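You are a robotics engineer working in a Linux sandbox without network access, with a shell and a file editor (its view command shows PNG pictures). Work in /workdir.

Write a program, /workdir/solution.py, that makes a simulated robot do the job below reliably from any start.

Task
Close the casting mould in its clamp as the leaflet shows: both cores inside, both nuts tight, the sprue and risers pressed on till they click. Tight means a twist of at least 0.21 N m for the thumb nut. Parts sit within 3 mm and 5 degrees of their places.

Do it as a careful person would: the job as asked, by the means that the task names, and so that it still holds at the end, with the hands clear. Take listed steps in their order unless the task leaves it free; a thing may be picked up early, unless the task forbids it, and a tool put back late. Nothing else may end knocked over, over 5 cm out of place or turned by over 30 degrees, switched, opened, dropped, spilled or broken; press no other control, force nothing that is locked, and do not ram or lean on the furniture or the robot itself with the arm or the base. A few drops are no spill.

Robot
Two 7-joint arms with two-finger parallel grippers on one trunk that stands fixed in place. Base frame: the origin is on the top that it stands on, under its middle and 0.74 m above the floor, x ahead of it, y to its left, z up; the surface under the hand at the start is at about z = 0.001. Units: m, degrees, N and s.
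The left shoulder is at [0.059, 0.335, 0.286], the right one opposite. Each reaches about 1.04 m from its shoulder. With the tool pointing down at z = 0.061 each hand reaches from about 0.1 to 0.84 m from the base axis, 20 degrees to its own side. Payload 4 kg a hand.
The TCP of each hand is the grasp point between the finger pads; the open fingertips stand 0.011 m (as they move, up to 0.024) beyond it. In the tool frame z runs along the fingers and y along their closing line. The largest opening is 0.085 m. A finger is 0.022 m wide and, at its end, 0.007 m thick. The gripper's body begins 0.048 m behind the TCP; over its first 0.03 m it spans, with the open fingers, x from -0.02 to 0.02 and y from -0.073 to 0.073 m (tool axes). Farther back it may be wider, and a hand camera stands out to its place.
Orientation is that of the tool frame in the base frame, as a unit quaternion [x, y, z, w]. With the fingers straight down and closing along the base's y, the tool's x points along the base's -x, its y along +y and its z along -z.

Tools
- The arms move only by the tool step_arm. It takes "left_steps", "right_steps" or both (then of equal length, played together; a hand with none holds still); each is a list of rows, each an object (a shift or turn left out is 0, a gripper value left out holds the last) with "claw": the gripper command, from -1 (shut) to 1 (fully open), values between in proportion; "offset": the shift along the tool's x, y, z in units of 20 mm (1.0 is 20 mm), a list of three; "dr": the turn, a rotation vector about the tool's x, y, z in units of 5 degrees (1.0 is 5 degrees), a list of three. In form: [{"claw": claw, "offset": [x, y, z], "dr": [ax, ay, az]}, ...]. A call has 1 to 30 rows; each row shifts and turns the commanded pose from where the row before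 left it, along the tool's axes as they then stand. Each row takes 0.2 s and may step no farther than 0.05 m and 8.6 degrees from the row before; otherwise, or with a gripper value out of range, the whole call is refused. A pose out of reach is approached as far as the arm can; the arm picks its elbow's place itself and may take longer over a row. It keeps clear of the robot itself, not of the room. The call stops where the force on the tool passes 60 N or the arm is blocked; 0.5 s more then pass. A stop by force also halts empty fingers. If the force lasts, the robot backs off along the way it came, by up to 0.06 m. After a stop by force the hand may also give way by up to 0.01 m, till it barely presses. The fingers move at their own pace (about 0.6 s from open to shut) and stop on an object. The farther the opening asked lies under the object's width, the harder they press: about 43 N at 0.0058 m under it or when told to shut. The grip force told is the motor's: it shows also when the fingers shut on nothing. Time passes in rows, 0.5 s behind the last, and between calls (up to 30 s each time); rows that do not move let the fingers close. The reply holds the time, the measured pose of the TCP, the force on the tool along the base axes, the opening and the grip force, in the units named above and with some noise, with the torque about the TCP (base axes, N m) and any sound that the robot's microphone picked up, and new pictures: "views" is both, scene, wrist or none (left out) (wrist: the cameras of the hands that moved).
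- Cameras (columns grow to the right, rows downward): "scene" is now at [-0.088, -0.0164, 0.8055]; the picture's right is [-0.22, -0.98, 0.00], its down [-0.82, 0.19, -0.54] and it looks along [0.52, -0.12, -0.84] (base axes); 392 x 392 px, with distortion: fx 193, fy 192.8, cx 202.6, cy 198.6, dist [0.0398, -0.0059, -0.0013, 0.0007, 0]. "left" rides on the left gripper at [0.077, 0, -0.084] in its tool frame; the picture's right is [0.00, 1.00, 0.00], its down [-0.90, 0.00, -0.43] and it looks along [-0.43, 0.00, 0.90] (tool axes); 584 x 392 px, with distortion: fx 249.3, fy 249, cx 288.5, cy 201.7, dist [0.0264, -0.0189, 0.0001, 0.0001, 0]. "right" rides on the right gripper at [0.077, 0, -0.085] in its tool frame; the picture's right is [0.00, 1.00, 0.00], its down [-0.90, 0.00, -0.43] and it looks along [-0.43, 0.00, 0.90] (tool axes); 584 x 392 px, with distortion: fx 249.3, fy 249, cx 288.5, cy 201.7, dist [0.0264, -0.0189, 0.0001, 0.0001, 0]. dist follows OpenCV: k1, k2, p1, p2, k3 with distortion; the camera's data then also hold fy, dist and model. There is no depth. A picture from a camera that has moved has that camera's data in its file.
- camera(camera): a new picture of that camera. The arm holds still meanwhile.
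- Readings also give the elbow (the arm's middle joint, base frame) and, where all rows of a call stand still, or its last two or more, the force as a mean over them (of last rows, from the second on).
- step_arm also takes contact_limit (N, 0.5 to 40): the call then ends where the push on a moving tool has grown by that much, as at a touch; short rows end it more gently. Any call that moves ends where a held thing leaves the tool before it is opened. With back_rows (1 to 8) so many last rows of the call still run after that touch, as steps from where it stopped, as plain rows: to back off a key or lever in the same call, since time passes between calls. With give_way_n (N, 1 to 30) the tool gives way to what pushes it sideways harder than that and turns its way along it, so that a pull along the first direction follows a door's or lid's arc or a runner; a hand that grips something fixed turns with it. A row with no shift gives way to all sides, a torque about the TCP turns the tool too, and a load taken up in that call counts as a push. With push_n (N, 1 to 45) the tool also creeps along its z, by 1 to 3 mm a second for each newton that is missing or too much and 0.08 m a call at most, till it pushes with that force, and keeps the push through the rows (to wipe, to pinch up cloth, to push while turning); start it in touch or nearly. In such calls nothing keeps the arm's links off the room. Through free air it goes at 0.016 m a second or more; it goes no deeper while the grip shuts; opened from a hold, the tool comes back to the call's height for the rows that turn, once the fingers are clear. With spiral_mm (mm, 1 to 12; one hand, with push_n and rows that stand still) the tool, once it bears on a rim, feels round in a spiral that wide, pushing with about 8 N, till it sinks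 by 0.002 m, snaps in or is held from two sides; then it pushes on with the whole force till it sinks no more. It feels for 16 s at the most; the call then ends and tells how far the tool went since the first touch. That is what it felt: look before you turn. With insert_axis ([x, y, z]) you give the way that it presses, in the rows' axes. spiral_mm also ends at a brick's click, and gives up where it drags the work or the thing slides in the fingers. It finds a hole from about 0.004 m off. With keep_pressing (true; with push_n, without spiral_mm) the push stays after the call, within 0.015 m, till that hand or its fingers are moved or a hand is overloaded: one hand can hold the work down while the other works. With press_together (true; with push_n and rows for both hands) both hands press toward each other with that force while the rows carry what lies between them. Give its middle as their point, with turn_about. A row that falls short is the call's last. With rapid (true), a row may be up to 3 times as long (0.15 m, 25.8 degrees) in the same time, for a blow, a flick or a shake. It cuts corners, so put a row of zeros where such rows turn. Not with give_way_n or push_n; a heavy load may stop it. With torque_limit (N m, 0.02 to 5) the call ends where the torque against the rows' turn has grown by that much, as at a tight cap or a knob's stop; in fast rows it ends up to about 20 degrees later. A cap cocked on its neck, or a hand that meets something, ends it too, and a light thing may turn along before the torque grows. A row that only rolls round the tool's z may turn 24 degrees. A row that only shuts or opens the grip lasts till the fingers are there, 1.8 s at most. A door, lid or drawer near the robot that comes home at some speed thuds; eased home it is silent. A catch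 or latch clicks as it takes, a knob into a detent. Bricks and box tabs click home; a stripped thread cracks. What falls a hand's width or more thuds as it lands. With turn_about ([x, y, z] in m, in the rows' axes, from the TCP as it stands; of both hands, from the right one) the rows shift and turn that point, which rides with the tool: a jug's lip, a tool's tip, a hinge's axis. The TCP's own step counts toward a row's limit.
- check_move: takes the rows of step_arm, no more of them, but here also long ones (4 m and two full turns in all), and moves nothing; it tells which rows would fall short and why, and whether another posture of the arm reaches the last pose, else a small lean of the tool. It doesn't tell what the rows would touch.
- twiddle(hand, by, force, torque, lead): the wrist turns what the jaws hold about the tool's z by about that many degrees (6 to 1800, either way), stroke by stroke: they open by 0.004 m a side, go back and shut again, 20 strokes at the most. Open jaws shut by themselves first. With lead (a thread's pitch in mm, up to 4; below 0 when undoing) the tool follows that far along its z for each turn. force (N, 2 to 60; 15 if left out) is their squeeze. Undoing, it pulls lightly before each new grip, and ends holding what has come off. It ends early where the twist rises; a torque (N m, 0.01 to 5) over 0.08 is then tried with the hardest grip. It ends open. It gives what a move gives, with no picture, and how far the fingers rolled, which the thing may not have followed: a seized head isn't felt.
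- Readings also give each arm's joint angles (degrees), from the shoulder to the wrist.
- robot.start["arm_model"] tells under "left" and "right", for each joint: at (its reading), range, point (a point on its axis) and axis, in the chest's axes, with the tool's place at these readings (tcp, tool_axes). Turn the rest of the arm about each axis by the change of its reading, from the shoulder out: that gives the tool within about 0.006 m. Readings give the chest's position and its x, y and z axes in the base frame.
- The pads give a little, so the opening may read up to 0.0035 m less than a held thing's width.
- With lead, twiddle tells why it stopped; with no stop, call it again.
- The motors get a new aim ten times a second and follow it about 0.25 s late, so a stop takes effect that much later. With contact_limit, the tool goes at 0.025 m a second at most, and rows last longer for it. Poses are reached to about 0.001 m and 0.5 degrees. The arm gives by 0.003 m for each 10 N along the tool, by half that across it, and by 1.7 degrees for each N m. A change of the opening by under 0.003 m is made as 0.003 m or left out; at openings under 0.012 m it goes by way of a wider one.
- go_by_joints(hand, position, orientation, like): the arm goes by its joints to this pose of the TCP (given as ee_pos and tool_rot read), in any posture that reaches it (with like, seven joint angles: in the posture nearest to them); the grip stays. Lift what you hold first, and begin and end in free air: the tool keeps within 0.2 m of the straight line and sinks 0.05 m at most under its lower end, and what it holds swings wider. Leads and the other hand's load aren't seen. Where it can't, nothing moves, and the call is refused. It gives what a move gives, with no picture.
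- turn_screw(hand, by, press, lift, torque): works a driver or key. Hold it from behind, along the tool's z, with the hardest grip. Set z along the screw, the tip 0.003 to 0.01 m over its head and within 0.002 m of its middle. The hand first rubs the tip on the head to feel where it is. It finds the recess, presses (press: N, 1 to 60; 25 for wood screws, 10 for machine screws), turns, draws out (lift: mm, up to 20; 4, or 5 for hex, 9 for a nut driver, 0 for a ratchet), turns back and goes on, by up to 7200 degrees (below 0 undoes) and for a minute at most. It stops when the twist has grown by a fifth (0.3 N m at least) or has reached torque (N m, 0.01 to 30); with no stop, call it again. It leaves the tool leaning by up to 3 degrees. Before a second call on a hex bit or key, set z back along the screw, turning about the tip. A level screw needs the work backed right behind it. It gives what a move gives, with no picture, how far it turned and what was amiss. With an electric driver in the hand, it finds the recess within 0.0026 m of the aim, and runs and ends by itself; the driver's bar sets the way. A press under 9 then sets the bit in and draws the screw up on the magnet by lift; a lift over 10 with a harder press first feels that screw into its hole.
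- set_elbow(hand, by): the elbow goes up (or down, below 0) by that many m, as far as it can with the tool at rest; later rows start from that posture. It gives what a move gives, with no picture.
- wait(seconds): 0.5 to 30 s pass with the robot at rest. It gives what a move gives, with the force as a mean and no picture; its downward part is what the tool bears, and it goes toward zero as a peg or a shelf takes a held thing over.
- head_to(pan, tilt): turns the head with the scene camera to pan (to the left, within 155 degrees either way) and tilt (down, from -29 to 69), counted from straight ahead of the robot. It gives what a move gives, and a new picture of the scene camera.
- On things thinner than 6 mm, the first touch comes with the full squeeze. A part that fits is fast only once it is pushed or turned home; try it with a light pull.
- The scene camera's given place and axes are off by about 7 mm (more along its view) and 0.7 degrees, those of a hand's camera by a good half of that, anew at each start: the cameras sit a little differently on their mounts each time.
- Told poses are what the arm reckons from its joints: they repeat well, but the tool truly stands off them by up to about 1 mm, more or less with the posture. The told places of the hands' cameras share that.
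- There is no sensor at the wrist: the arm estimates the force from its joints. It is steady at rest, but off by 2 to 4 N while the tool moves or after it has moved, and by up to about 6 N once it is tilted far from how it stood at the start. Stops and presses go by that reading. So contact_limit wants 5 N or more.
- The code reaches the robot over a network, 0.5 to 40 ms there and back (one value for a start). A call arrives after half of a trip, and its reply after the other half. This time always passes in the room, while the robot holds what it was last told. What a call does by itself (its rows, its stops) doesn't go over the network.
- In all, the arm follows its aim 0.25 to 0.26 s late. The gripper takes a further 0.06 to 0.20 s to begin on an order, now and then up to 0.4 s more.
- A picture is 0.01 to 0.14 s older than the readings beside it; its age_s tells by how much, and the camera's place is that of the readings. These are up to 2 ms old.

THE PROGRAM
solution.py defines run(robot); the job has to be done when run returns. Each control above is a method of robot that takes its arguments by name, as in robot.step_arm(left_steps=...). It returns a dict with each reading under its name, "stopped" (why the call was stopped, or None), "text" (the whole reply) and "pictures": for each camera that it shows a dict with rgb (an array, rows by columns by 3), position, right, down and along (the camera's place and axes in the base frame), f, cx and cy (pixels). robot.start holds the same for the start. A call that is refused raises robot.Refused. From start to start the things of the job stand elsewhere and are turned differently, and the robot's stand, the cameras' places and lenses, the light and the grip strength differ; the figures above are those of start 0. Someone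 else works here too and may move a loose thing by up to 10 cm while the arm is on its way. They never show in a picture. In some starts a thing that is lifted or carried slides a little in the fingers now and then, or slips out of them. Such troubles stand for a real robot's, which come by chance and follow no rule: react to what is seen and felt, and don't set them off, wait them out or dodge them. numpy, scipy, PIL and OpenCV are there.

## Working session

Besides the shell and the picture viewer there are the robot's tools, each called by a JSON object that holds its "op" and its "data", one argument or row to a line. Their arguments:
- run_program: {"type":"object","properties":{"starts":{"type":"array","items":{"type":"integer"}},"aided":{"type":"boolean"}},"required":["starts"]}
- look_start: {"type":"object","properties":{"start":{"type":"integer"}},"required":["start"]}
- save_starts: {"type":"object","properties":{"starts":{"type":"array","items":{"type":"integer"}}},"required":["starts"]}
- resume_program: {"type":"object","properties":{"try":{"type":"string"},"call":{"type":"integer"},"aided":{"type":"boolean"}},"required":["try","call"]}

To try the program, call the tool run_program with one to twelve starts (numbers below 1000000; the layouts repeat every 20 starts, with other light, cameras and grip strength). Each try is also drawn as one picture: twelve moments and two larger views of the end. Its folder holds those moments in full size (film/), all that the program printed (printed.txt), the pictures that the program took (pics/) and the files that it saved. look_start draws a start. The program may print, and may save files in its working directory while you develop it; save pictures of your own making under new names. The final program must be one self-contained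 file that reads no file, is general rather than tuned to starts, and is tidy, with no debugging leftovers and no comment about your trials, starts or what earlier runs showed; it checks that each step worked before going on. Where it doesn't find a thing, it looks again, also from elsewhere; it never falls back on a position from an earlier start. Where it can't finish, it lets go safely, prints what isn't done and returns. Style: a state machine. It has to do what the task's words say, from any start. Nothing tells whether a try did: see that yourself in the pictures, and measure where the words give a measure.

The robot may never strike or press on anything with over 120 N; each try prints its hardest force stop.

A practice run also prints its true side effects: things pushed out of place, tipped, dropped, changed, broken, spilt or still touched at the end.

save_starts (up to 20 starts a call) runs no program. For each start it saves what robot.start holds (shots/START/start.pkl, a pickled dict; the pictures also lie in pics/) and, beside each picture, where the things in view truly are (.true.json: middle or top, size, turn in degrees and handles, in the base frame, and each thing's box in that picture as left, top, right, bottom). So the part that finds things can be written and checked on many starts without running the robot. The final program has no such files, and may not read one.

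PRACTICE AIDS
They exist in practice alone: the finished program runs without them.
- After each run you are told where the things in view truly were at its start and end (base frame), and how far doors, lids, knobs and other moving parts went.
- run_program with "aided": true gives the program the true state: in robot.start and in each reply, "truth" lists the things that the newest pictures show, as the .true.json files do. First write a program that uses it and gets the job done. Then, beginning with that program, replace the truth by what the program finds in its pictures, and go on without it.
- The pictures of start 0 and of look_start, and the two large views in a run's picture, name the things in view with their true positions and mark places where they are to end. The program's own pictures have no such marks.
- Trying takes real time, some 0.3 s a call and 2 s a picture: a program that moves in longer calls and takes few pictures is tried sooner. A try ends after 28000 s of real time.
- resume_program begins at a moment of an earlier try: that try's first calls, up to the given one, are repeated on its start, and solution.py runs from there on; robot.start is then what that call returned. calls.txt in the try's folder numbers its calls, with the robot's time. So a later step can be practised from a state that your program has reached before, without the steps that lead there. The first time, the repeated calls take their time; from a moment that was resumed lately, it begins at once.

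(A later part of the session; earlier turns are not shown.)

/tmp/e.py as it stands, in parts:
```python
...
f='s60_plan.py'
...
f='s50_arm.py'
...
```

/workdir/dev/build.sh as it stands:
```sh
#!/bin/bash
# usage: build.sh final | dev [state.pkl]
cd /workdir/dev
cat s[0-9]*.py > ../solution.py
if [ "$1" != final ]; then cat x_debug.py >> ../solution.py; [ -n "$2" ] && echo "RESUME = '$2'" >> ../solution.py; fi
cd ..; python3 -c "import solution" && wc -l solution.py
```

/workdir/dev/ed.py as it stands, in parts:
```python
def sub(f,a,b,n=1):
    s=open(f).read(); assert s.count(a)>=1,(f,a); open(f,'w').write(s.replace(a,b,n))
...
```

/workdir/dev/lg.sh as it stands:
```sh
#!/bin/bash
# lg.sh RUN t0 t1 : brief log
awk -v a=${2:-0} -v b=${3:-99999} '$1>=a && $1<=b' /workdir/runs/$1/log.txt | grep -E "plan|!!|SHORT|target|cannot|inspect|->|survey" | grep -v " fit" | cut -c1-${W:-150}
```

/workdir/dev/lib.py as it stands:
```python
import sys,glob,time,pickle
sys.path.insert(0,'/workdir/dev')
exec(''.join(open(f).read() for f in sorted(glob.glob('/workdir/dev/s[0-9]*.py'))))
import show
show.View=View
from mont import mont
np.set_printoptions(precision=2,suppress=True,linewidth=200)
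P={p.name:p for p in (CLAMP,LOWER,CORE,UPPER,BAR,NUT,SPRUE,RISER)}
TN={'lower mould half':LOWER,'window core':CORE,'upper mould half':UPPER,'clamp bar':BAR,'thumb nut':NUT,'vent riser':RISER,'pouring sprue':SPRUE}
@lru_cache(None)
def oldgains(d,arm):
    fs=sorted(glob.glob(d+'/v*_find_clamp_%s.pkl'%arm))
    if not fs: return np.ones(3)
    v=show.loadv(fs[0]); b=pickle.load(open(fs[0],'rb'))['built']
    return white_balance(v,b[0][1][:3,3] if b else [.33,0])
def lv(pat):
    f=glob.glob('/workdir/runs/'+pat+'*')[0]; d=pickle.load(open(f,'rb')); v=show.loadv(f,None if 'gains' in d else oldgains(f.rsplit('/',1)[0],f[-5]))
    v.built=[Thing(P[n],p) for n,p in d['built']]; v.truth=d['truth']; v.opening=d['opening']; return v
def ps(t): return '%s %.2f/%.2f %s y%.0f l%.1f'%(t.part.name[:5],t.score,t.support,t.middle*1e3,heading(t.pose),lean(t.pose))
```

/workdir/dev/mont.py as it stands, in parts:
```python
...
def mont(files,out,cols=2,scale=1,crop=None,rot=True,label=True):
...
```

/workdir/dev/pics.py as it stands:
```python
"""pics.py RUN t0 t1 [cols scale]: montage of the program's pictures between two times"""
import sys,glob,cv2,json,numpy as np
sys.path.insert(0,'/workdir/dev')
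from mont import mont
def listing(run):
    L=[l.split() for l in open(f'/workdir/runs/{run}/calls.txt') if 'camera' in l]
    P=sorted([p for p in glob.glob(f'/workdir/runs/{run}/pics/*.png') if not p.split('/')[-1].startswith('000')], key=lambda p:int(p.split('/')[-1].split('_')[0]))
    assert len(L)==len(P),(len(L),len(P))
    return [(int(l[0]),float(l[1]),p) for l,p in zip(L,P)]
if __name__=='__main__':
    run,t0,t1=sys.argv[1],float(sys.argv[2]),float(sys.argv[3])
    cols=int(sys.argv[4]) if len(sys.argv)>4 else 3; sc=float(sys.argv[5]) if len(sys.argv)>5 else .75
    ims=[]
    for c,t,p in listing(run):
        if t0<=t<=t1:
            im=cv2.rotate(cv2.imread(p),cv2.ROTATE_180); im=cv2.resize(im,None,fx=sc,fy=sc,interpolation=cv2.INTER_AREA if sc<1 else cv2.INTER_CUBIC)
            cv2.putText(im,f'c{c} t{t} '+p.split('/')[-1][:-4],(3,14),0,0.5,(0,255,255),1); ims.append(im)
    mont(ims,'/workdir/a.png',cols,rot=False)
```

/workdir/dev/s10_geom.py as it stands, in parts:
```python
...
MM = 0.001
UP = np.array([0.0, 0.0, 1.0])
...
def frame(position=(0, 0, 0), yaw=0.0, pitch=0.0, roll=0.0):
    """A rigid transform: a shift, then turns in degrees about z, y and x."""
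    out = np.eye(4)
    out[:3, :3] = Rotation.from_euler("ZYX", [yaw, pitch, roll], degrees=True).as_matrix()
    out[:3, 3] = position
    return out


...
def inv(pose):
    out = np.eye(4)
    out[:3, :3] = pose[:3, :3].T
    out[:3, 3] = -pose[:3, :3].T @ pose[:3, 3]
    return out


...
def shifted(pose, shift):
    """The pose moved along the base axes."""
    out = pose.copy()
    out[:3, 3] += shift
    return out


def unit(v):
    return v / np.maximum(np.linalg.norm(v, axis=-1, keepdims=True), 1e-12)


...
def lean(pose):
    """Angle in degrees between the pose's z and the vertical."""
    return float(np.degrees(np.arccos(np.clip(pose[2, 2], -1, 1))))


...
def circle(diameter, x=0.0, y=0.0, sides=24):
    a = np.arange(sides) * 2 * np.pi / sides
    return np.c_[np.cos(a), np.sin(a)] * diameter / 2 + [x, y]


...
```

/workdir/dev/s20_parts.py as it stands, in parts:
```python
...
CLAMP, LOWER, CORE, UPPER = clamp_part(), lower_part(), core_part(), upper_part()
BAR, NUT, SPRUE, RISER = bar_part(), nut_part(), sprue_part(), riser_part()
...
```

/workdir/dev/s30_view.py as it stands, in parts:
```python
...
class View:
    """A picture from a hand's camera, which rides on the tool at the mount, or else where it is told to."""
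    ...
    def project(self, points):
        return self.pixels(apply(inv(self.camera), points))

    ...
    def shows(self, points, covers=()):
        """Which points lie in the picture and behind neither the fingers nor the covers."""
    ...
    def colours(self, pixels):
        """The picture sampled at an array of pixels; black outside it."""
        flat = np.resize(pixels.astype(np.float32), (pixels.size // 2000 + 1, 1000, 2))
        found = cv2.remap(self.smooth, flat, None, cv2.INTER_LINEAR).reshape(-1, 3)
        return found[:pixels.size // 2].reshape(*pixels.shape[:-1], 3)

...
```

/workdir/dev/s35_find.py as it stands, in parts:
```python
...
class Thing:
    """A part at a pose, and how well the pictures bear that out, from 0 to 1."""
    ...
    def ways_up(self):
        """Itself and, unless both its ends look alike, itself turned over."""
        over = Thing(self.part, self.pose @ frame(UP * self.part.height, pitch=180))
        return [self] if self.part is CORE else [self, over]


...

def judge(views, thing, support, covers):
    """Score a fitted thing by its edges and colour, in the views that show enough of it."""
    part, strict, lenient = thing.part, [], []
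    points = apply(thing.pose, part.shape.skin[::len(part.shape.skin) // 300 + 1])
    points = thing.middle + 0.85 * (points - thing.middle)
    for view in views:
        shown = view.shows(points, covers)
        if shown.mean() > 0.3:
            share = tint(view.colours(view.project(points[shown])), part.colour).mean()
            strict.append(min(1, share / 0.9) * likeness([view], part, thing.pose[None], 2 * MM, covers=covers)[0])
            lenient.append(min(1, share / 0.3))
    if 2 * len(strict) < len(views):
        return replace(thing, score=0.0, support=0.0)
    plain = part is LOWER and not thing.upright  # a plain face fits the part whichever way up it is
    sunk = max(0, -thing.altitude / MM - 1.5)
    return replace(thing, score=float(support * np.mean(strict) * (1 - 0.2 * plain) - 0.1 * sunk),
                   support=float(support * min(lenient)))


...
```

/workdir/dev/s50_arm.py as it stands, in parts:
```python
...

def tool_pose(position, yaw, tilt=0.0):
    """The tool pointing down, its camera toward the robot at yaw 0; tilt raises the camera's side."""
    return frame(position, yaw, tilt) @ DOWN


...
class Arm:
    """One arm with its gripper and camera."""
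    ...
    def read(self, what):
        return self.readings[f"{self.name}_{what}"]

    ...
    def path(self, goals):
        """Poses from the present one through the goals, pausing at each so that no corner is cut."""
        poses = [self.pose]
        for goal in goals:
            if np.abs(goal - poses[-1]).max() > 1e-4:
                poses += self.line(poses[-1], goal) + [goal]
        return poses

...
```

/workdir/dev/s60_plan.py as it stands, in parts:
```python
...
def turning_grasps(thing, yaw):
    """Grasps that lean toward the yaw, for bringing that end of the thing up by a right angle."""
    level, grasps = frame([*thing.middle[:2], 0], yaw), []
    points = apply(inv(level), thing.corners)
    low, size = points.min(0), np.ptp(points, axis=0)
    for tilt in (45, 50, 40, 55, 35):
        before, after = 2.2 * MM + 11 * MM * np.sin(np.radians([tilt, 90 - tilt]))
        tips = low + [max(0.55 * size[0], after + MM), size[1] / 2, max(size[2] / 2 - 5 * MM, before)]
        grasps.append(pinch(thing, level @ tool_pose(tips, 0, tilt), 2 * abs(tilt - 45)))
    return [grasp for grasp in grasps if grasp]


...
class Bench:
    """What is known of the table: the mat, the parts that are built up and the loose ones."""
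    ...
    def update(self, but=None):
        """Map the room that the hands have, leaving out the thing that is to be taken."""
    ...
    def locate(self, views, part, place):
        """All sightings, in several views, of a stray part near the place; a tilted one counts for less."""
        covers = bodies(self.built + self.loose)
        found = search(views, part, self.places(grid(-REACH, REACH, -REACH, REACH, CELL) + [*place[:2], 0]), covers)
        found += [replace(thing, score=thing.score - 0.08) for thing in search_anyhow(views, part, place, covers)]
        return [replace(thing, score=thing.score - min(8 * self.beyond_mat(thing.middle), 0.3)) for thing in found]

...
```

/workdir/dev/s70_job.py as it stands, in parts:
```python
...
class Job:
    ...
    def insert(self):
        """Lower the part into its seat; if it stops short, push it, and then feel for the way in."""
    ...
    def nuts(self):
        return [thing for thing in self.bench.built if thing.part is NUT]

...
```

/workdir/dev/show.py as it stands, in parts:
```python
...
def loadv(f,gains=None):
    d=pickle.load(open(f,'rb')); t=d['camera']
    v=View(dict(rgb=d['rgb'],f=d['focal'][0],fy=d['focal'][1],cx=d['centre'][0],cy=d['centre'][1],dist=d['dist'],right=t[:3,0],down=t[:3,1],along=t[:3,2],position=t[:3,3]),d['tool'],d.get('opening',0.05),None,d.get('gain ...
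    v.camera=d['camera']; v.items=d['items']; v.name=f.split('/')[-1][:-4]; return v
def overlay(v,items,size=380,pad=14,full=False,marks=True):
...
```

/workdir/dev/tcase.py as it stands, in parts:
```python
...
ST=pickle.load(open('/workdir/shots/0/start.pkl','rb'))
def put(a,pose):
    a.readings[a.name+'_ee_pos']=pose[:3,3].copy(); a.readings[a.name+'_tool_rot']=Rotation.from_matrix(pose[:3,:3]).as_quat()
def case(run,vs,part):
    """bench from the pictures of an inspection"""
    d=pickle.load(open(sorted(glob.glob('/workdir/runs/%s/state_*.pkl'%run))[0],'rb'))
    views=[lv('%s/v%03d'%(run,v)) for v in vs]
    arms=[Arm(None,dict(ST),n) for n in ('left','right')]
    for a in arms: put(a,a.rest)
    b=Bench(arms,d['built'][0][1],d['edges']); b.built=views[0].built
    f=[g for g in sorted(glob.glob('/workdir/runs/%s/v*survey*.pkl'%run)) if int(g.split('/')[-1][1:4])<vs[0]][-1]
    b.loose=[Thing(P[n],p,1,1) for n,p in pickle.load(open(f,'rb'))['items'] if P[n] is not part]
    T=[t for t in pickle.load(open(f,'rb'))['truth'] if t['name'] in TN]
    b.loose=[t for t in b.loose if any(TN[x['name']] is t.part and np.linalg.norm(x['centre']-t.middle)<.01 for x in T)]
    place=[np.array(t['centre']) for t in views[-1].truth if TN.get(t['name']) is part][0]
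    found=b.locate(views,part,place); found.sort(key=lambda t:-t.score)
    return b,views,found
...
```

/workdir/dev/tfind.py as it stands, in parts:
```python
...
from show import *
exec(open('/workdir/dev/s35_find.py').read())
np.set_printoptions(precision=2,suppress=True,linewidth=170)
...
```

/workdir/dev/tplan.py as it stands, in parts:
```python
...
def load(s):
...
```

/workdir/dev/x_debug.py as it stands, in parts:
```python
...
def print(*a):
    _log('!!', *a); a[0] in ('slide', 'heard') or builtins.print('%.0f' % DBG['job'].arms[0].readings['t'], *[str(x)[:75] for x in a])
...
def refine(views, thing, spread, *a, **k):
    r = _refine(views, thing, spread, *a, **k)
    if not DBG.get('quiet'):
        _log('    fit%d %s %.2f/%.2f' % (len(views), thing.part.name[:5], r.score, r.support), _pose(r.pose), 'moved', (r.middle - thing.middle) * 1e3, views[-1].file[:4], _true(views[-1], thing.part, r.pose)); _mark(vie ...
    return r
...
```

```bash
cd /workdir && W=220 dev/lg.sh 025_start21 700 830; echo; W=220 dev/lg.sh 028_start63 970 1100; cat > dev/tpic.py <<'E'
exec(open('/workdir/dev/tcase.py').read())
import json
from pics import listing
def told(j):
    u,_,v=np.linalg.svd(np.c_[j['right'],j['down'],j['along']]); t=frame(j['position']); t[:3,:3]=u@v; return t
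class Final:
    """views of a run without a log, with the calibration of a logged run on the same start"""
    def __init__(s,run,logged):
        s.L={c:p for c,t,p in listing(run)}; s.logged=logged
        s.states=[pickle.load(open(f,'rb')) for f in sorted(glob.glob('/workdir/runs/%s/state_*.pkl'%logged))]; s.mount0={}
        for i,n in enumerate(('left','right')):
            d=pickle.load(open(sorted(glob.glob('/workdir/runs/%s/v*_calibrate_%s.pkl'%(logged,n[0])))[0],'rb')); s.mount0[n]=inv(d['tool'])@d['camera']
    def view(s,call,opening=.085):
        p=s.L[call]; j=json.load(open(p[:-3]+'json')); j['rgb']=cv2.imread(p)[...,::-1]; n='left' if 'left' in p else 'right'; i=n=='right'; d=s.states[-1]
        tool=shifted(told(j)@inv(s.mount0[n]),d['offsets'][i]); v=View(j,tool,opening,d['mounts'][i],d['gains'][i]); v.name='c%d'%call; return v
    def bench(s,n):
        d=[d for d in s.states if len(d['built'])==n][-1]; arms=[Arm(None,dict(ST),k) for k in ('left','right')]
        for a,m in zip(arms,d['mounts']): put(a,a.rest); a.mount=m
        b=Bench(arms,d['built'][0][1],d['edges']); b.built=[Thing(P[k],p) for k,p in d['built']]; b.update(); return b
E
cat > /tmp/t1.py <<'E'
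exec(open('/workdir/dev/tpic.py').read())
F=Final('041_start73','042_start73'); b=F.bench(7)
ims=[]
for cs,place in (((376,380,384),(.43,.17,0)),((486,490,494),(.43,.17,0)),((412,416,424),(.338,-.063,0)),((524,528,532),(.338,-.063,0)),((545,549,553),(.338,-.063,0))):
    V=[F.view(c) for c in cs]; f=sorted(b.locate(V,NUT,np.array(place)),key=lambda t:-t.score); print(cs)
    for t in f[:5]: print('   ',ps(t))
    ims+=[show.overlay(v,[('thumb nut',f[0].pose)],260,10) for v in V]
mont(ims,'/workdir/a.png',6,rot=False)
E
python3 /tmp/t1.py
```

```text
 706.1     -> survey cpu 2.2
 706.1 survey r thumb nut
 721.0     target thumb 0.68 [178.4 70.3 18.4] y23.5 l180.0 cpu 0.8 v106 
 721.0     plan r cost 243 op 42 tw 190>88 tilt 0 [376.3 266.2 18.0] y-90.0 l180.0 cpu 0.9
 747.0     target thumb 0.63 [377.1 265.8 18.5] y26.2 l180.0 cpu 0.8 v110 
 747.0     plan r cost 53 op 42 tw 216>163 tilt 45 [209.7 -80.6 16.0] y30.0 l90.0 cpu 0.4
 761.8     SHORT [376.0 247.8 44.8] y-93.3 l135.1 [  0.47  50.42 216.25] -> ['[376.0 247.8 82.9] y-93.3 l135.1', '[219.2 -74.2 82.9] y-150.0 l135.0', '[219.2 -74.2 49.7] y-150.0 l135.0'] [  0.51  46.82 163.18] at [338.7 
 761.8 !! carry: the right arm fell short of its goal (stopped in row 16 (right hand): the held thing left the tool; the commanded pose is now the measured one)
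 771.1 inspect r thumb nut
 786.8     -> examine cpu 2.8
 794.2     target thumb 0.78 [347.0 -3.0 16.0] y-103.9 l90.0 cpu 2.2 v116 TRUE-est [-0.09 -0.22 -1.05] tilt 90
 794.2     plan r cost 249 op 42 tw 207>208 tilt 0 [376.3 274.2 16.0] y-90.0 l90.0 cpu 1.6
 818.6     target thumb 0.73 [376.4 274.6 16.1] y-89.8 l90.1 cpu 0.7 v120 TRUE-est [-0.42 -0.59 -1.09] tilt 90
 818.6     plan r cost 54 op 42 tw 221>165 tilt 45 [227.7 -84.5 2.0] y-150.0 l0.0 cpu 0.2

 992.2     target thumb 0.66 [423.5 -218.0 18.3] y121.8 l180.0 cpu 1.0 v138 TRUE-est [-0.53 -0.02 -0.27] tilt 180
 992.2     plan l cost 45 op 42 tw 178>180 tilt 45 [330.8 179.4 16.0] y150.0 l90.0 cpu 0.5
 997.1     plan l cost 26 op 42 tw 180>175 tilt 0 seat cpu 0.3
1001.9     plan l cost 45 op 42 tw 181>180 tilt 45 [330.8 179.4 16.0] y150.0 l90.0 cpu 0.5
1029.2     target thumb 0.76 [330.1 178.6 16.0] y149.8 l90.0 cpu 1.5 v144 TRUE-est [-0.18 -0.61 -0.96] tilt 90
1029.2     plan l cost 177 op 42 tw 180>177 tilt 0 [427.2 -223.7 16.0] y120.0 l90.0 cpu 1.0
1053.1     target thumb 0.79 [427.4 -224.4 15.9] y120.0 l90.0 cpu 0.8 v148 TRUE-est [-0.44 -0.57 -0.91] tilt 90
1053.1     plan l cost 43 op 42 tw 175>180 tilt 45 [323.9 183.4 2.0] y150.0 l0.0 cpu 0.2
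1077.7     target thumb 1.04 [323.7 183.9 2.6] y142.7 l0.0 cpu 1.1 v152 TRUE-est [-0.68  0.13 -0.6 ] tilt 0
1077.7     plan l cost 11 op 42 tw 203>205 tilt 0 seat cpu 0.3
(376, 380, 384)
    thumb 0.86/0.86 [451.81 212.83   9.29] y1 l0.0
    thumb 0.75/0.81 [451.9  212.8   10.33] y-175 l180.0
    thumb 0.67/0.81 [451.95 212.97  10.35] y-110 l177.8
    thumb 0.51/0.84 [452.87 212.92   7.15] y-176 l8.9
    thumb 0.30/0.43 [453.52 218.05  15.55] y-144 l90.0
(486, 490, 494)
    thumb 0.89/0.89 [451.61 212.99   9.03] y3 l0.0
    thumb 0.76/0.82 [451.67 213.15  10.8 ] y-174 l180.0
    thumb 0.68/0.82 [451.68 213.3   10.86] y-87 l177.6
    thumb 0.48/0.80 [451.53 214.42   7.65] y-85 l12.1
    thumb 0.33/0.47 [447.19 214.46  15.53] y157 l90.0
(412, 416, 424)
    thumb 0.31/0.47 [335.26 -62.68  80.14] y24 l41.9
    thumb 0.29/0.45 [338.22 -61.73  78.23] y20 l0.0
    thumb 0.29/0.49 [338.31 -61.55  78.79] y-161 l180.0
    thumb 0.26/0.36 [337.92 -63.34  84.58] y-35 l90.0
    thumb 0.18/0.37 [340.87  33.51  78.12] y12 l0.0
(524, 528, 532)
    thumb 0.32/0.43 [336.6  -61.38  77.97] y27 l0.0
    thumb 0.25/0.49 [338.53 -61.49  78.47] y-165 l180.0
    thumb 0.25/0.42 [341.11 -62.14  81.44] y167 l33.4
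    thumb 0.24/0.35 [341.9   32.03  77.9 ] y1 l0.0
    thumb 0.21/0.32 [341.64  32.68  77.83] y179 l180.0
(545, 549, 553)
    thumb 0.29/0.45 [339.43 -64.45  78.39] y-153 l180.0
    thumb 0.27/0.42 [337.08 -60.54  82.14] y-80 l36.9
    thumb 0.24/0.35 [340.5   33.61  77.96] y19 l0.0
    thumb 0.22/0.38 [338.6  -64.81  77.84] y28 l0.0
    thumb 0.21/0.30 [339.88  34.82  77.7 ] y-167 l180.0
```

View /workdir/a.png

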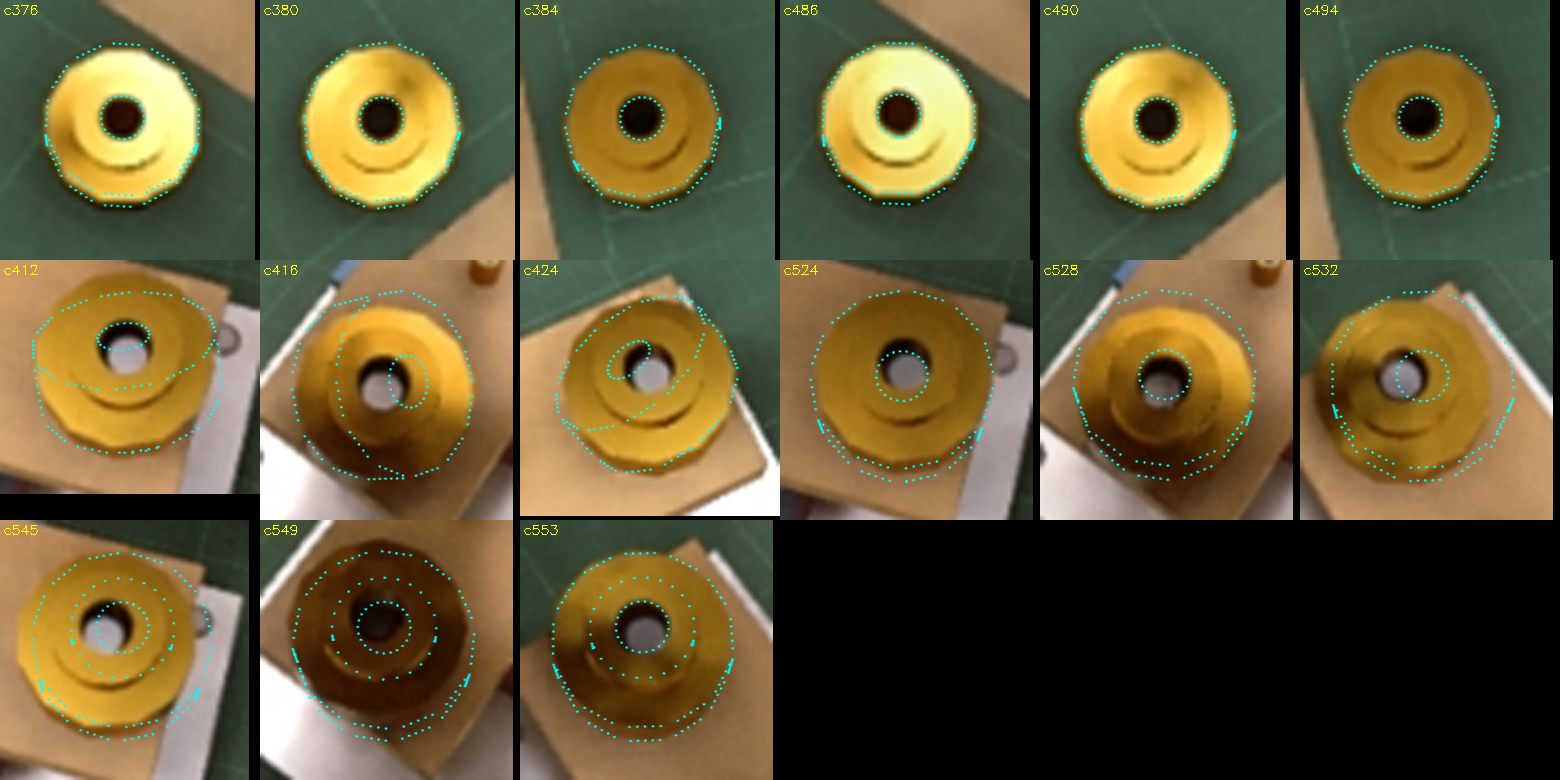

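```bash
cd /workdir && cat > /tmp/t2.py <<'E'
exec(open('/workdir/dev/tpic.py').read())
import os
D=[]
for f in sorted(glob.glob('/workdir/runs/0[234]*/v*.pkl')):
    st=f.split('/')[-1][5:-6]
    if st not in ('examine','approach','inspect','check'): continue
    d=pickle.load(open(f,'rb'))
    if not d.get('truth') or 'gains' not in d: continue
    it=[p for n,p in d['items'] if n=='thumb nut']
    for t in d['truth']:
        if t['name']!='thumb nut' or t.get('tilt',0) not in (0,1,179,180): continue
        c=np.array(t['centre']); v=show.loadv(f); 
        if not v.shows(np.array([c+[x,y,.008] for x,y in circle(.03,sides=6)]),[(P[n].shape,p) for n,p in d['built'] if n!='thumb nut']).all(): continue
        if np.linalg.norm(v.eye-c)>.26 or not it and st!='inspect': continue
        if st!='inspect' and min(np.linalg.norm(Thing(NUT,p).middle-c) for p in it)>.01: continue
        if .07<c[2]<.083: continue
        D.append((f[14:],c,t.get('tilt',0)>90))
print(len(D),sum(d[2] for d in D)); pickle.dump(D,open('/tmp/nuts.pkl','wb'))
E
time python3 /tmp/t2.py
```

```text
375 33
real	0m26.115s
user	0m15.059s
sys	0m4.486s
```

```bash
cd /workdir && cat > /tmp/t3.py <<'E'
exec(open('/workdir/dev/tpic.py').read())
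D=pickle.load(open('/tmp/nuts.pkl','rb'))
S=[]
def both(v,c):
    out=[]
    for way in (0,1):
        ts=[refine([v],Thing(NUT,frame(c-UP*.008,y)).ways_up[way],(2,.5,.05,8),(),(6,4,2,1.5)) for y in (0,15)]
        out.append(max(ts,key=lambda t:t.support))
    return out
for f,c,down in D:
    v=show.loadv('/workdir/runs/'+f); v.name=f[:11]+f[11:].split('/')[-1][:8]; S.append((v.name,down,f,[(t.pose,t.score,t.support) for t in both(v,c)]))
F=Final('041_start73','042_start73')
for cs,c in (((338,342),None),((357,361,365,376,380,384,390,468,472,476,486,490,494,500),(.452,.213,.010)),((446,450,454),(.419,-.071,.01))):
    for k in cs if c else ():
        v=F.view(k,.06); S.append(('c%d'%k,True,k,[(t.pose,t.score,t.support) for t in both(v,np.array(c))]))
pickle.dump(S,open('/tmp/nuts2.pkl','wb'))
E
time python3 /tmp/t3.py
cat > /tmp/t4.py <<'E'
exec(open('/workdir/dev/tpic.py').read())
S=pickle.load(open('/tmp/nuts2.pkl','rb')); F=Final('041_start73','042_start73')
def collar(view, thing):
    top=thing.middle+UP*NUT.height/2
    toward=np.degrees(np.arctan2(*(view.eye-top)[1::-1]))
    a=np.radians(toward+np.arange(-75,76,15))
    rays=top+np.c_[np.cos(a),np.sin(a),0*a][:,None]*np.arange(6,11.6,0.5)[:,None]*MM
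    light=np.log(view.colours(view.project(rays)).sum(-1)+24)
    return np.median(np.abs(light[:,4:]+light[:,:-4]-2*light[:,2:-2]).max(1))
R=[]
for n,down,f,fits in S:
    v=F.view(f,.06) if isinstance(f,int) else show.loadv('/workdir/runs/'+f); v.name=n
    T=[Thing(NUT,*x) for x in fits]; t=T[down]
    if t.support<.5: continue
    e=v.eye-t.middle
    R.append((down,[collar(v,x) for x in T],np.linalg.norm(e),np.degrees(np.arccos(unit(e)[2])),T[0].score,T[1].score,n,v,t))
U=[r for r in R if not r[0]]; Dn=[r for r in R if r[0]]
print('up',len(U),np.percentile([r[1][0] for r in U],[50,90,97,99,100]),np.percentile([r[1][1] for r in U],[50,90,97,99,100]))
for r in sorted(Dn,key=lambda r:r[1][1]): print('%.3f %.3f d%.0f a%.0f  %.2f %.2f %s'%(*r[1],r[2]*1e3,*r[3:7]))
print()
W=sorted(U,key=lambda r:-max(r[1]))[:12]
for r in W: print('%.3f %.3f d%.0f a%.0f  %.2f %.2f %s'%(*r[1],r[2]*1e3,*r[3:7]))
mont([show.overlay(r[7],[('thumb nut',r[8].pose)],230,8,marks=False) for r in W+sorted(Dn,key=lambda r:r[1][1])[:12]],'/workdir/a.png',6,rot=False)
E
python3 /tmp/t4.py
```

```text
up 327 [0.01 0.04 0.06 0.07 0.08] [0.09 0.2  0.27 0.32 0.4 ]
0.011 0.012 d221 a3  0.98 0.63 026_start45v054_ins
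0.031 0.040 d231 a12  0.85 0.71 028_start59v127_ins
0.087 0.064 d241 a14  0.90 0.83 c494
0.084 0.064 d155 a6  0.93 0.73 028_start63v141_app
0.088 0.067 d235 a20  0.79 0.78 026_start45v053_ins
0.083 0.069 d228 a10  0.90 0.74 028_start59v133_ins
0.082 0.073 d226 a7  1.00 0.79 028_start59v132_ins
0.085 0.080 d155 a6  0.92 0.71 028_start63v139_app
0.109 0.089 d234 a16  0.88 0.83 028_start59v131_ins
0.125 0.089 d232 a13  0.79 0.72 028_start59v126_ins
0.090 0.093 d165 a8  0.81 0.68 026_start45v085_exa
0.155 0.096 d154 a15  0.64 0.71 025_start21v137_exa
0.114 0.097 d232 a13  0.69 0.64 028_start59v125_ins
0.101 0.100 d240 a14  0.86 0.80 c384
0.101 0.110 d235 a21  0.74 0.73 026_start45v055_ins
0.124 0.110 d236 a10  0.95 0.74 c380
0.205 0.160 d246 a28  0.72 0.80 028_start63v134_ins
0.145 0.160 d155 a10  0.78 0.67 028_start59v129_app
0.180 0.172 d235 a10  0.93 0.74 c490
0.183 0.188 d158 a11  0.70 0.62 026_start45v059_exa
0.230 0.190 d159 a13  0.76 0.68 028_start59v122_exa
0.224 0.192 d239 a14  0.80 0.76 c486
0.240 0.195 d224 a15  0.46 0.44 028_start63v132_ins
0.231 0.195 d154 a12  0.61 0.63 028_start59v123_app
0.180 0.199 d243 a14  0.81 0.75 c376
0.185 0.203 d154 a10  0.72 0.69 028_start59v135_app
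0.200 0.205 d153 a13  0.61 0.62 028_start63v138_exa
0.402 0.213 d141 a35  0.47 0.64 025_start21v139_app
0.212 0.222 d178 a13  0.76 0.68 c446
0.297 0.223 d257 a31  0.79 0.82 028_start63v133_ins
0.437 0.269 d144 a35  0.50 0.69 025_start21v138_app
0.317 0.274 d142 a30  0.53 0.71 028_start59v134_app
0.246 0.294 d143 a31  0.34 0.66 026_start45v056_app
0.354 0.347 d237 a23  0.81 0.77 025_start21v133_ins
0.384 0.362 d153 a35  0.42 0.71 028_start59v128_app
0.526 0.416 d156 a32  0.47 0.62 c454
0.554 0.425 d156 a32  0.48 0.59 c450
0.423 0.426 d240 a24  0.80 0.78 025_start21v135_ins
0.788 0.513 d131 a33  0.48 0.69 c500
0.618 0.580 d143 a34  0.40 0.77 028_start63v135_app
0.798 0.668 d130 a32  0.46 0.70 c390
0.756 0.759 d142 a35  0.46 0.67 028_start63v140_app
0.963 0.836 d148 a31  0.46 0.75 026_start45v060_app
1.073 1.100 d146 a31  0.44 0.79 026_start45v086_app

0.046 0.398 d147 a33  0.77 0.28 027_start55v053_app
0.011 0.357 d196 a43  0.95 0.46 025_start21v133_ins
0.009 0.331 d202 a42  0.93 0.44 025_start21v180_ins
0.017 0.320 d143 a34  0.81 0.29 028_start63v130_app
0.050 0.318 d143 a35  0.91 0.34 025_start21v125_app
0.010 0.295 d215 a46  0.94 0.45 025_start21v219_ins
0.020 0.288 d156 a31  0.91 0.36 027_start46v057_che
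0.010 0.285 d202 a42  0.94 0.44 025_start21v208_ins
0.012 0.281 d144 a34  0.81 0.31 028_start63v153_app
0.009 0.281 d148 a31  0.86 0.36 027_start56v062_che
0.012 0.272 d200 a42  0.93 0.45 025_start21v164_ins
0.024 0.270 d143 a33  0.89 0.30 027_start48v052_app
real	0m14.559s
user	0m14.224s
sys	0m0.435s
```

View /workdir/a.png

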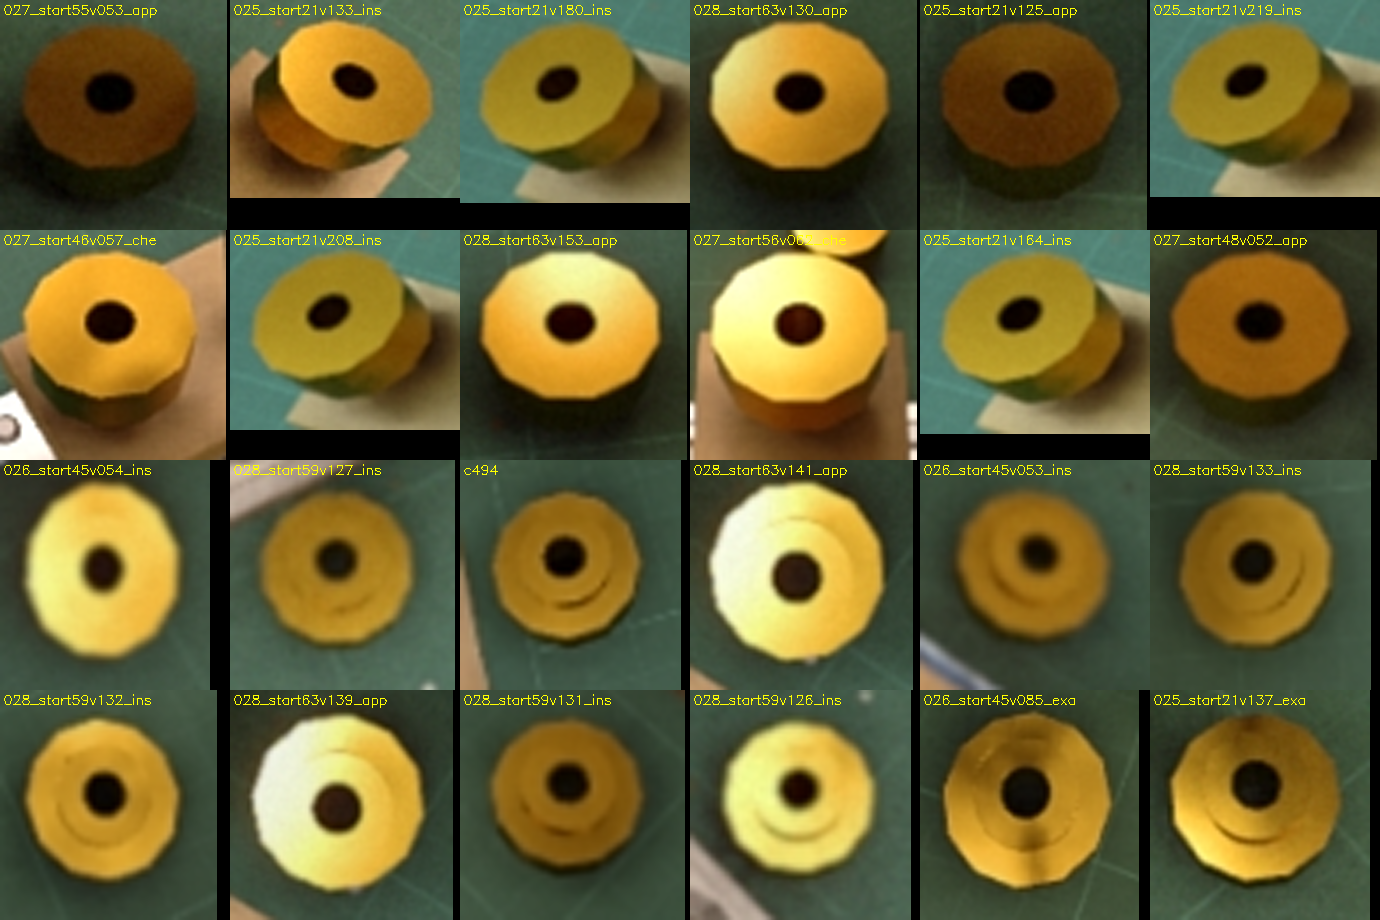

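```bash
cd /workdir && cat dev/ed.py && python3 - <<'E'
import sys; sys.path.insert(0,'dev')
from ed import *
sub('s35_find','''def judge(views, thing, support, covers):''','''def collar_shows(view, nut):
    """How plainly a close view shows a step in the nut's top face, as it does when that is upside down."""
    top = nut.middle + UP * NUT.height / 2
    ways = np.c_[circle(2, sides=24), np.zeros(24)]
    ways = ways[ways @ unit((view.eye - top) * [1, 1, 0]) > 0.2]
    rays = top + ways[:, None] * np.arange(6, 11.6, 0.5)[:, None] * MM
    if np.linalg.norm(view.eye - top) > 0.26 or not view.shows(rays[:, -1]).all():
        return 0.0
    light = np.log(view.colours(view.project(rays)).sum(-1) + 24)
    bend = np.median(np.abs(light[:, 4:] + light[:, :-4] - 2 * light[:, 2:-2]).max(1))
    return float(np.clip((bend - 0.06) / 0.08, 0, 1))


def wrong_way_up(views, thing):
    """How much less a sighting counts because the part turned over would fit as well, or better."""
    if thing.part is NUT and lean(thing.pose) < 15:
        return 0.5 * max(collar_shows(view, thing) for view in views)
    return 0.2 * (thing.part is LOWER and not thing.upright)


def judge(views, thing, support, covers):''')
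sub('s35_find','''    plain = part is LOWER and not thing.upright  # a plain face fits the part whichever way up it is
''','')
sub('s35_find','(1 - 0.2 * plain)','(1 - wrong_way_up(views, thing))')
sub('s60_plan','''    low, size = points.min(0), np.ptp(points, axis=0)
    for tilt in (45, 50, 40, 55, 35):
        before, after = 2.2 * MM + 11 * MM * np.sin(np.radians([tilt, 90 - tilt]))
        tips = low + [max(0.55 * size[0], after + MM), size[1] / 2, max(size[2] / 2 - 5 * MM, before)]''','''    low, size = points.min(0), np.ptp(points, axis=0)
    along = 0.55 * size[0] if thing.lying or thing.part.boxy else 0  # the pads have to reach past a round side
    for tilt in (45, 50, 40, 55, 35):
        before, after = 2.2 * MM + 11 * MM * np.sin(np.radians([tilt, 90 - tilt]))
        tips = low + [max(along, after + MM), size[1] / 2, max(size[2] / 2 - 5 * MM, before)]''')
E
python3 /tmp/t1.py | head -14; for f in runs/042_start73/state_*; do python3 -c "
import pickle,sys;d=pickle.load(open('$f','rb'));print('$f',len(d['built']),d['arm'])"; done; sed -n 318,340p runs/041_start73/calls.txt
```

```text
def sub(f,a,b,n=1):
    s=open(f).read(); assert s.count(a)>=1,(f,a); open(f,'w').write(s.replace(a,b,n))
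def between(f,a,b,new):
    s=open(f).read(); i=s.index(a); j=s.index(b,i) if b else len(s); open(f,'w').write(s[:i]+new+s[j:])
(376, 380, 384)
    thumb 0.86/0.86 [451.81 212.83   9.29] y1 l0.0
    thumb 0.75/0.81 [451.9  212.8   10.33] y-175 l180.0
    thumb 0.67/0.81 [451.95 212.97  10.35] y-110 l177.8
    thumb 0.51/0.84 [452.87 212.92   7.15] y-176 l8.9
    thumb 0.30/0.43 [453.52 218.05  15.55] y-144 l90.0
(486, 490, 494)
    thumb 0.89/0.89 [451.61 212.99   9.03] y3 l0.0
    thumb 0.76/0.82 [451.67 213.15  10.8 ] y-174 l180.0
    thumb 0.68/0.82 [451.68 213.3   10.86] y-87 l177.6
    thumb 0.48/0.80 [451.53 214.42   7.65] y-85 l12.1
    thumb 0.33/0.47 [447.19 214.46  15.53] y157 l90.0
(412, 416, 424)
    thumb 0.31/0.47 [335.26 -62.68  80.14] y24 l41.9
runs/042_start73/state_00058.1.pkl 1 1
runs/042_start73/state_00099.2.pkl 2 1
runs/042_start73/state_00141.4.pkl 3 1
runs/042_start73/state_00182.4.pkl 4 1
runs/042_start73/state_00227.3.pkl 5 1
runs/042_start73/state_00274.4.pkl 6 1
runs/042_start73/state_00306.4.pkl 7 1
runs/042_start73/state_00354.6.pkl 8 0
runs/042_start73/state_00643.7.pkl 8 0
runs/042_start73/state_00759.3.pkl 9 0
runs/042_start73/state_00865.4.pkl 10 1
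runs/042_start73/state_00979.7.pkl 11 0
318 551.3 s step_arm
319 551.4 s check_move
320 556.3 s step_arm
321 557.4 s step_arm
322 557.4 s camera
323 557.5 s check_move
324 561.0 s step_arm
325 561.8 s step_arm
326 561.8 s camera
327 561.8 s check_move
328 561.9 s check_move
329 561.9 s check_move
330 568.0 s step_arm
331 568.1 s check_move
332 573.4 s step_arm
333 574.1 s step_arm
334 574.1 s camera
335 580.5 s check_move
336 582.2 s step_arm
337 585.3 s step_arm
338 585.3 s camera
339 588.5 s check_move
340 589.3 s step_armTraceback (most recent call last):
  File "<stdin>", line 3, in <module>
  File "/workdir/dev/ed.py", line 2, in sub
    s=open(f).read(); assert s.count(a)>=1,(f,a); open(f,'w').write(s.replace(a,b,n))
      ~~~~^^^
FileNotFoundError: [Errno 2] No such file or directory: 's35_find'
```

```bash
cd /workdir && cat > dev/ed.py <<'E'
import glob,os
def path(f): return f if os.path.exists(f) else glob.glob('/workdir/dev/%s*.py'%f)[0]
def sub(f,a,b,n=1):
    f=path(f); s=open(f).read(); assert s.count(a)>=1,(f,a); open(f,'w').write(s.replace(a,b,n))
def between(f,a,b,new):
    f=path(f); s=open(f).read(); i=s.index(a); j=s.index(b,i) if b else len(s); open(f,'w').write(s[:i]+new+s[j:])
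E
python3 - <<'E'
import sys; sys.path.insert(0,'dev')
from ed import *
sub('s35_find','''def judge(views, thing, support, covers):''','''def collar_shows(view, nut):
    """How plainly a close view shows a step in the nut's top face, as it does when that is upside down."""
    top = nut.middle + UP * NUT.height / 2
    ways = np.c_[circle(2, sides=24), np.zeros(24)]
    ways = ways[ways @ unit((view.eye - top) * [1, 1, 0]) > 0.2]
    rays = top + ways[:, None] * np.arange(6, 11.6, 0.5)[:, None] * MM
    if np.linalg.norm(view.eye - top) > 0.26 or not view.shows(rays[:, -1]).all():
        return 0.0
    light = np.log(view.colours(view.project(rays)).sum(-1) + 24)
    bend = np.median(np.abs(light[:, 4:] + light[:, :-4] - 2 * light[:, 2:-2]).max(1))
    return float(np.clip((bend - 0.06) / 0.08, 0, 1))


def wrong_way_up(views, thing):
    """How much less a sighting counts because the part turned over would fit as well, or better."""
    if thing.part is NUT and lean(thing.pose) < 15:
        return 0.5 * max(collar_shows(view, thing) for view in views)
    return 0.2 * (thing.part is LOWER and not thing.upright)


def judge(views, thing, support, covers):''')
sub('s35_find','''    plain = part is LOWER and not thing.upright  # a plain face fits the part whichever way up it is
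''','')
sub('s35_find','(1 - 0.2 * plain)','(1 - wrong_way_up(views, thing))')
sub('s60_plan','''    low, size = points.min(0), np.ptp(points, axis=0)
    for tilt in (45, 50, 40, 55, 35):
        before, after = 2.2 * MM + 11 * MM * np.sin(np.radians([tilt, 90 - tilt]))
        tips = low + [max(0.55 * size[0], after + MM), size[1] / 2, max(size[2] / 2 - 5 * MM, before)]''','''    low, size = points.min(0), np.ptp(points, axis=0)
    along = 0.55 * size[0] if thing.lying or thing.part.boxy else 0  # the pads have to reach past a round side
    for tilt in (45, 50, 40, 55, 35):
        before, after = 2.2 * MM + 11 * MM * np.sin(np.radians([tilt, 90 - tilt]))
        tips = low + [max(along, after + MM), size[1] / 2, max(size[2] / 2 - 5 * MM, before)]''')
E
python3 /tmp/t1.py | head -14;  python3 dev/pics.py 041_start73 440 586 5 0.5
```

```text
(376, 380, 384)
    thumb 0.75/0.81 [451.9  212.8   10.33] y-175 l180.0
    thumb 0.67/0.81 [451.95 212.97  10.35] y-110 l177.8
    thumb 0.43/0.86 [451.81 212.83   9.29] y1 l0.0
    thumb 0.30/0.43 [453.52 218.05  15.55] y-144 l90.0
    thumb 0.21/0.41 [504.79 119.68  15.93] y2 l90.1
(486, 490, 494)
    thumb 0.76/0.82 [451.67 213.15  10.8 ] y-174 l180.0
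    thumb 0.68/0.82 [451.68 213.3   10.86] y-87 l177.6
    thumb 0.45/0.89 [451.61 212.99   9.03] y3 l0.0
    thumb 0.33/0.47 [447.19 214.46  15.53] y157 l90.0
    thumb 0.21/0.45 [340.36  57.11  77.66] y14 l0.0
(412, 416, 424)
    thumb 0.31/0.47 [335.26 -62.68  80.14] y24 l41.9
```

View /workdir/a.png

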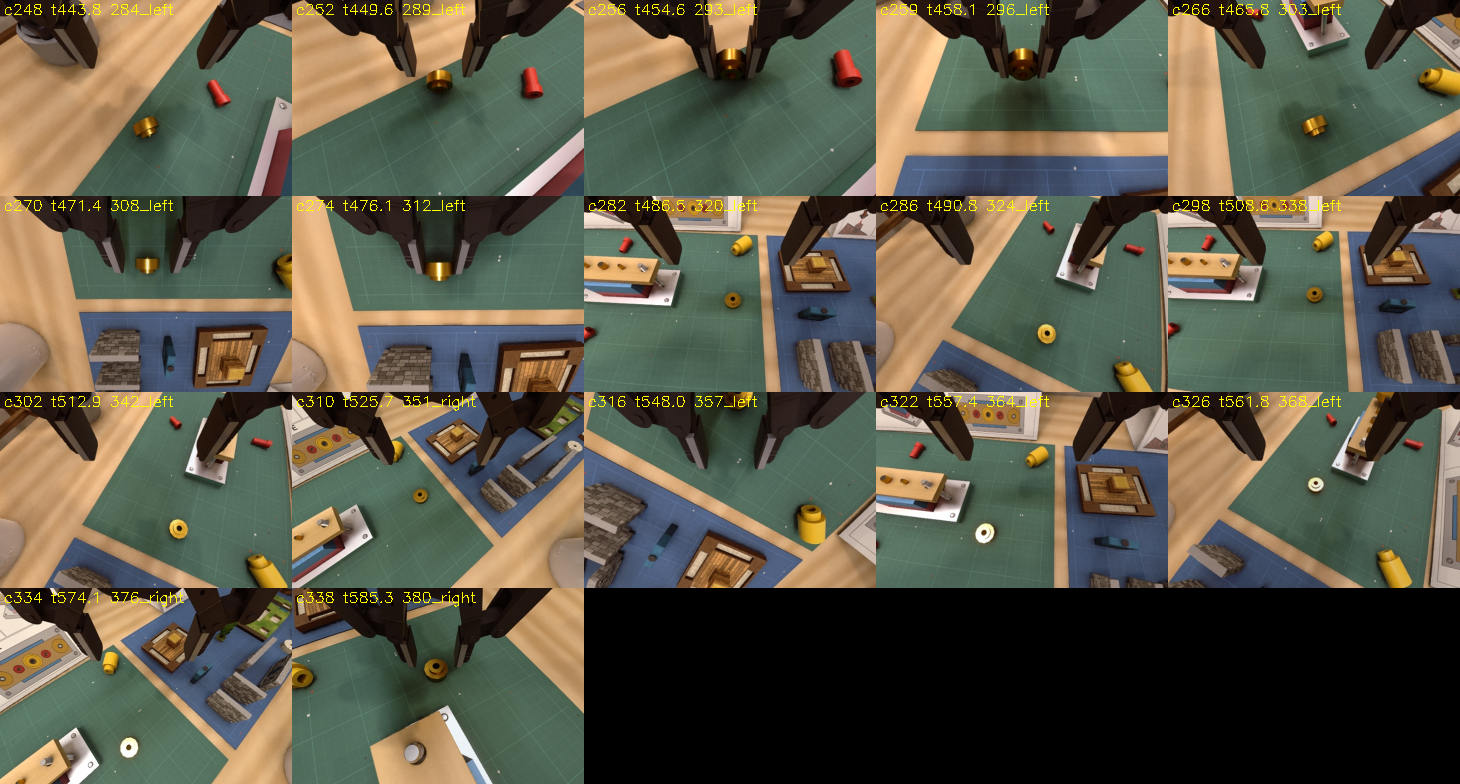

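```bash
cd /workdir && python3 - <<'E'
import pickle
d=pickle.load(open('runs/042_start73/state_00306.4.pkl','rb')); print(d['built'][6][1][:3,3],d['arm'],[(n,p[:3,3]) for n,p,s in d['loose']])
d['loose']=[x for x in d['loose'] if x[0]!='thumb nut']
pickle.dump(d,open('runs/042_start73/state_00574.1.pkl','wb'))
E
dev/build.sh dev; echo "RESUMES = {574.1: ('042_start73', (340,-130,20), 7)}" >> solution.py
```

```text
[0.33829523 0.05255567 0.078     ] 1 [('riser', array([0.45551459, 0.052231  , 0.01046008])), ('sprue', array([ 0.42934514, -0.19034615,  0.01669852])), ('riser', array([0.25563676, 0.03590081, 0.01045432])), ('thumb nut', array([ 0.29410064, -0.25452547,  0.00184777]))]
2087 solution.py
```

{"op": "resume_program", "data": {
  "try": "041_start73",
  "call": 334,
  "aided": true
}}

```text
start 73: the program ran to its end; ended at 732 s after 104 calls; force stops 0; side effects: none; picture: runs/043_start73/film.png
truly, at the start (base frame, m): lower mould half middle [0.241, 0.17, 0.014], turned -56.0 degrees; window core middle [0.336, 0.123, 0.014], turned 28.0 degrees; window core middle [0.413, -0.148, 0.014], turned 7.0 degrees; upper mould half middle [0.162, 0.024, 0.015], turned 37.0 degrees; clamp bar middle [0.197, -0.091, 0.011], turned 12.0 degrees; thumb nut middle [0.295, -0.254, 0.009], turned 146.0 degrees; vent riser middle [0.243, 0.047, 0.009], turned 138.0 degrees; thumb nut middle [0.316, -0.129, 0.01], turned -110.0 degrees; vent riser middle [0.439, 0.055, 0.009], turned 174.0 degrees; pouring sprue middle [0.444, -0.204, 0.017], turned 135.0 degrees; model coal wagon middle [0.368, 0.325, 0.016], turned -94.0 degrees; model railway signal middle [0.443, 0.349, 0.028], turned -90.0 degrees; mould leaflet middle [0.597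, 0.01, 0.133], turned -89.0 degrees; long brick parapet middle [0.3, 0.37, 0.011], turned -90.0 degrees; loft floor middle [0.393, -0.346, 0.019], turned -87.0 degrees; sluice gate middle [0.298, -0.326, 0.022], turned -94.0 degrees
truly, at the end (base frame, m): lower mould half middle [0.338, -0.005, 0.024], turned -90.0 degrees; window core middle [0.338, -0.017, 0.036], turned 0.0 degrees; window core middle [0.338, 0.007, 0.036], turned 90.0 degrees; upper mould half middle [0.338, -0.005, 0.046], turned 90.0 degrees; clamp bar middle [0.339, -0.004, 0.069], turned 90.0 degrees; thumb nut middle [0.338, -0.063, 0.085], turned -127.0 degrees; vent riser middle [0.243, 0.047, 0.009], turned 138.0 degrees; thumb nut middle [0.338, 0.053, 0.085], turned -96.0 degrees; vent riser middle [0.439, 0.055, 0.009], turned 174.0 degrees; pouring sprue middle [0.444, -0.204, 0.017], turned 135.0 degrees; model poplar tree middle [0.333, -0.461, 0.039], turned -85.0 degrees; stone window wall middle [0.248, -0.441, 0.026], turned -92.0 degrees; scenic mill base middle [0.323, -0.631, 0.027], turned -90.0 degrees; scenic river base middle [0.343, 0.635, 0.01], turned -90.0 degrees; model steam engine middle [0.368, 0.425, 0.022], turned -85.0 degrees; millstone middle [0.203, -0.561, 0.008], turned -90.0 degrees
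732 Not done: sprue not fitted; riser not fitted; riser not fitted; nuts not ti
```

```bash
cd /workdir && W=200 dev/lg.sh 043_start73; grep -c collar_shows solution.py
```

```text
 574.5 inspect r thumb nut
 590.1     -> choose cpu 6.8
 590.1     plan r cost 178 op 42 tw 196>216 tilt 0 [445.7 202.6 18.0] y60.0 l180.0 cpu 3.3
 625.7     target thumb 0.77 [445.4 202.6 18.2] y52.8 l180.0 cpu 3.8 v006 TRUE-est [-0.36  0.42 -0.17] tilt 180
 625.7     plan r cost 44 op 42 tw 178>181 tilt 45 [324.0 -192.3 16.0] y30.0 l90.0 cpu 2.8
 655.1     target thumb 0.83 [323.4 -194.5 15.9] y30.6 l90.0 cpu 2.4 v010 TRUE-est [ 0.45  0.53 -0.92] tilt 90
 655.1     plan r cost 180 op 42 tw 183>186 tilt 0 [449.7 209.5 16.0] y60.0 l90.0 cpu 1.7
 679.8     target thumb 0.71 [449.8 210.3 15.9] y59.5 l90.0 cpu 1.1 v014 TRUE-est [ 0.27  0.55 -0.92] tilt 90
 679.8     plan r cost 44 op 42 tw 188>181 tilt 45 [317.0 -196.3 2.0] y30.0 l0.0 cpu 0.5
 705.4     target thumb 0.97 [317.1 -195.5 2.4] y22.2 l0.0 cpu 1.1 v018 TRUE-est [ 0.88  0.51 -0.39] tilt 0
 705.4     plan r cost 14 op 42 tw 144>165 tilt 0 seat cpu 0.3
 717.5 !! slide thumb nut [ 0.  -0.   3.7] v021
2
```

```bash
cd /workdir && python3 dev/pics.py 041_start73 195 345 5 0.52; cp a.png b.png; python3 dev/pics.py 041_start64 255 430 5 0.52
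```

```text
(no output)
```

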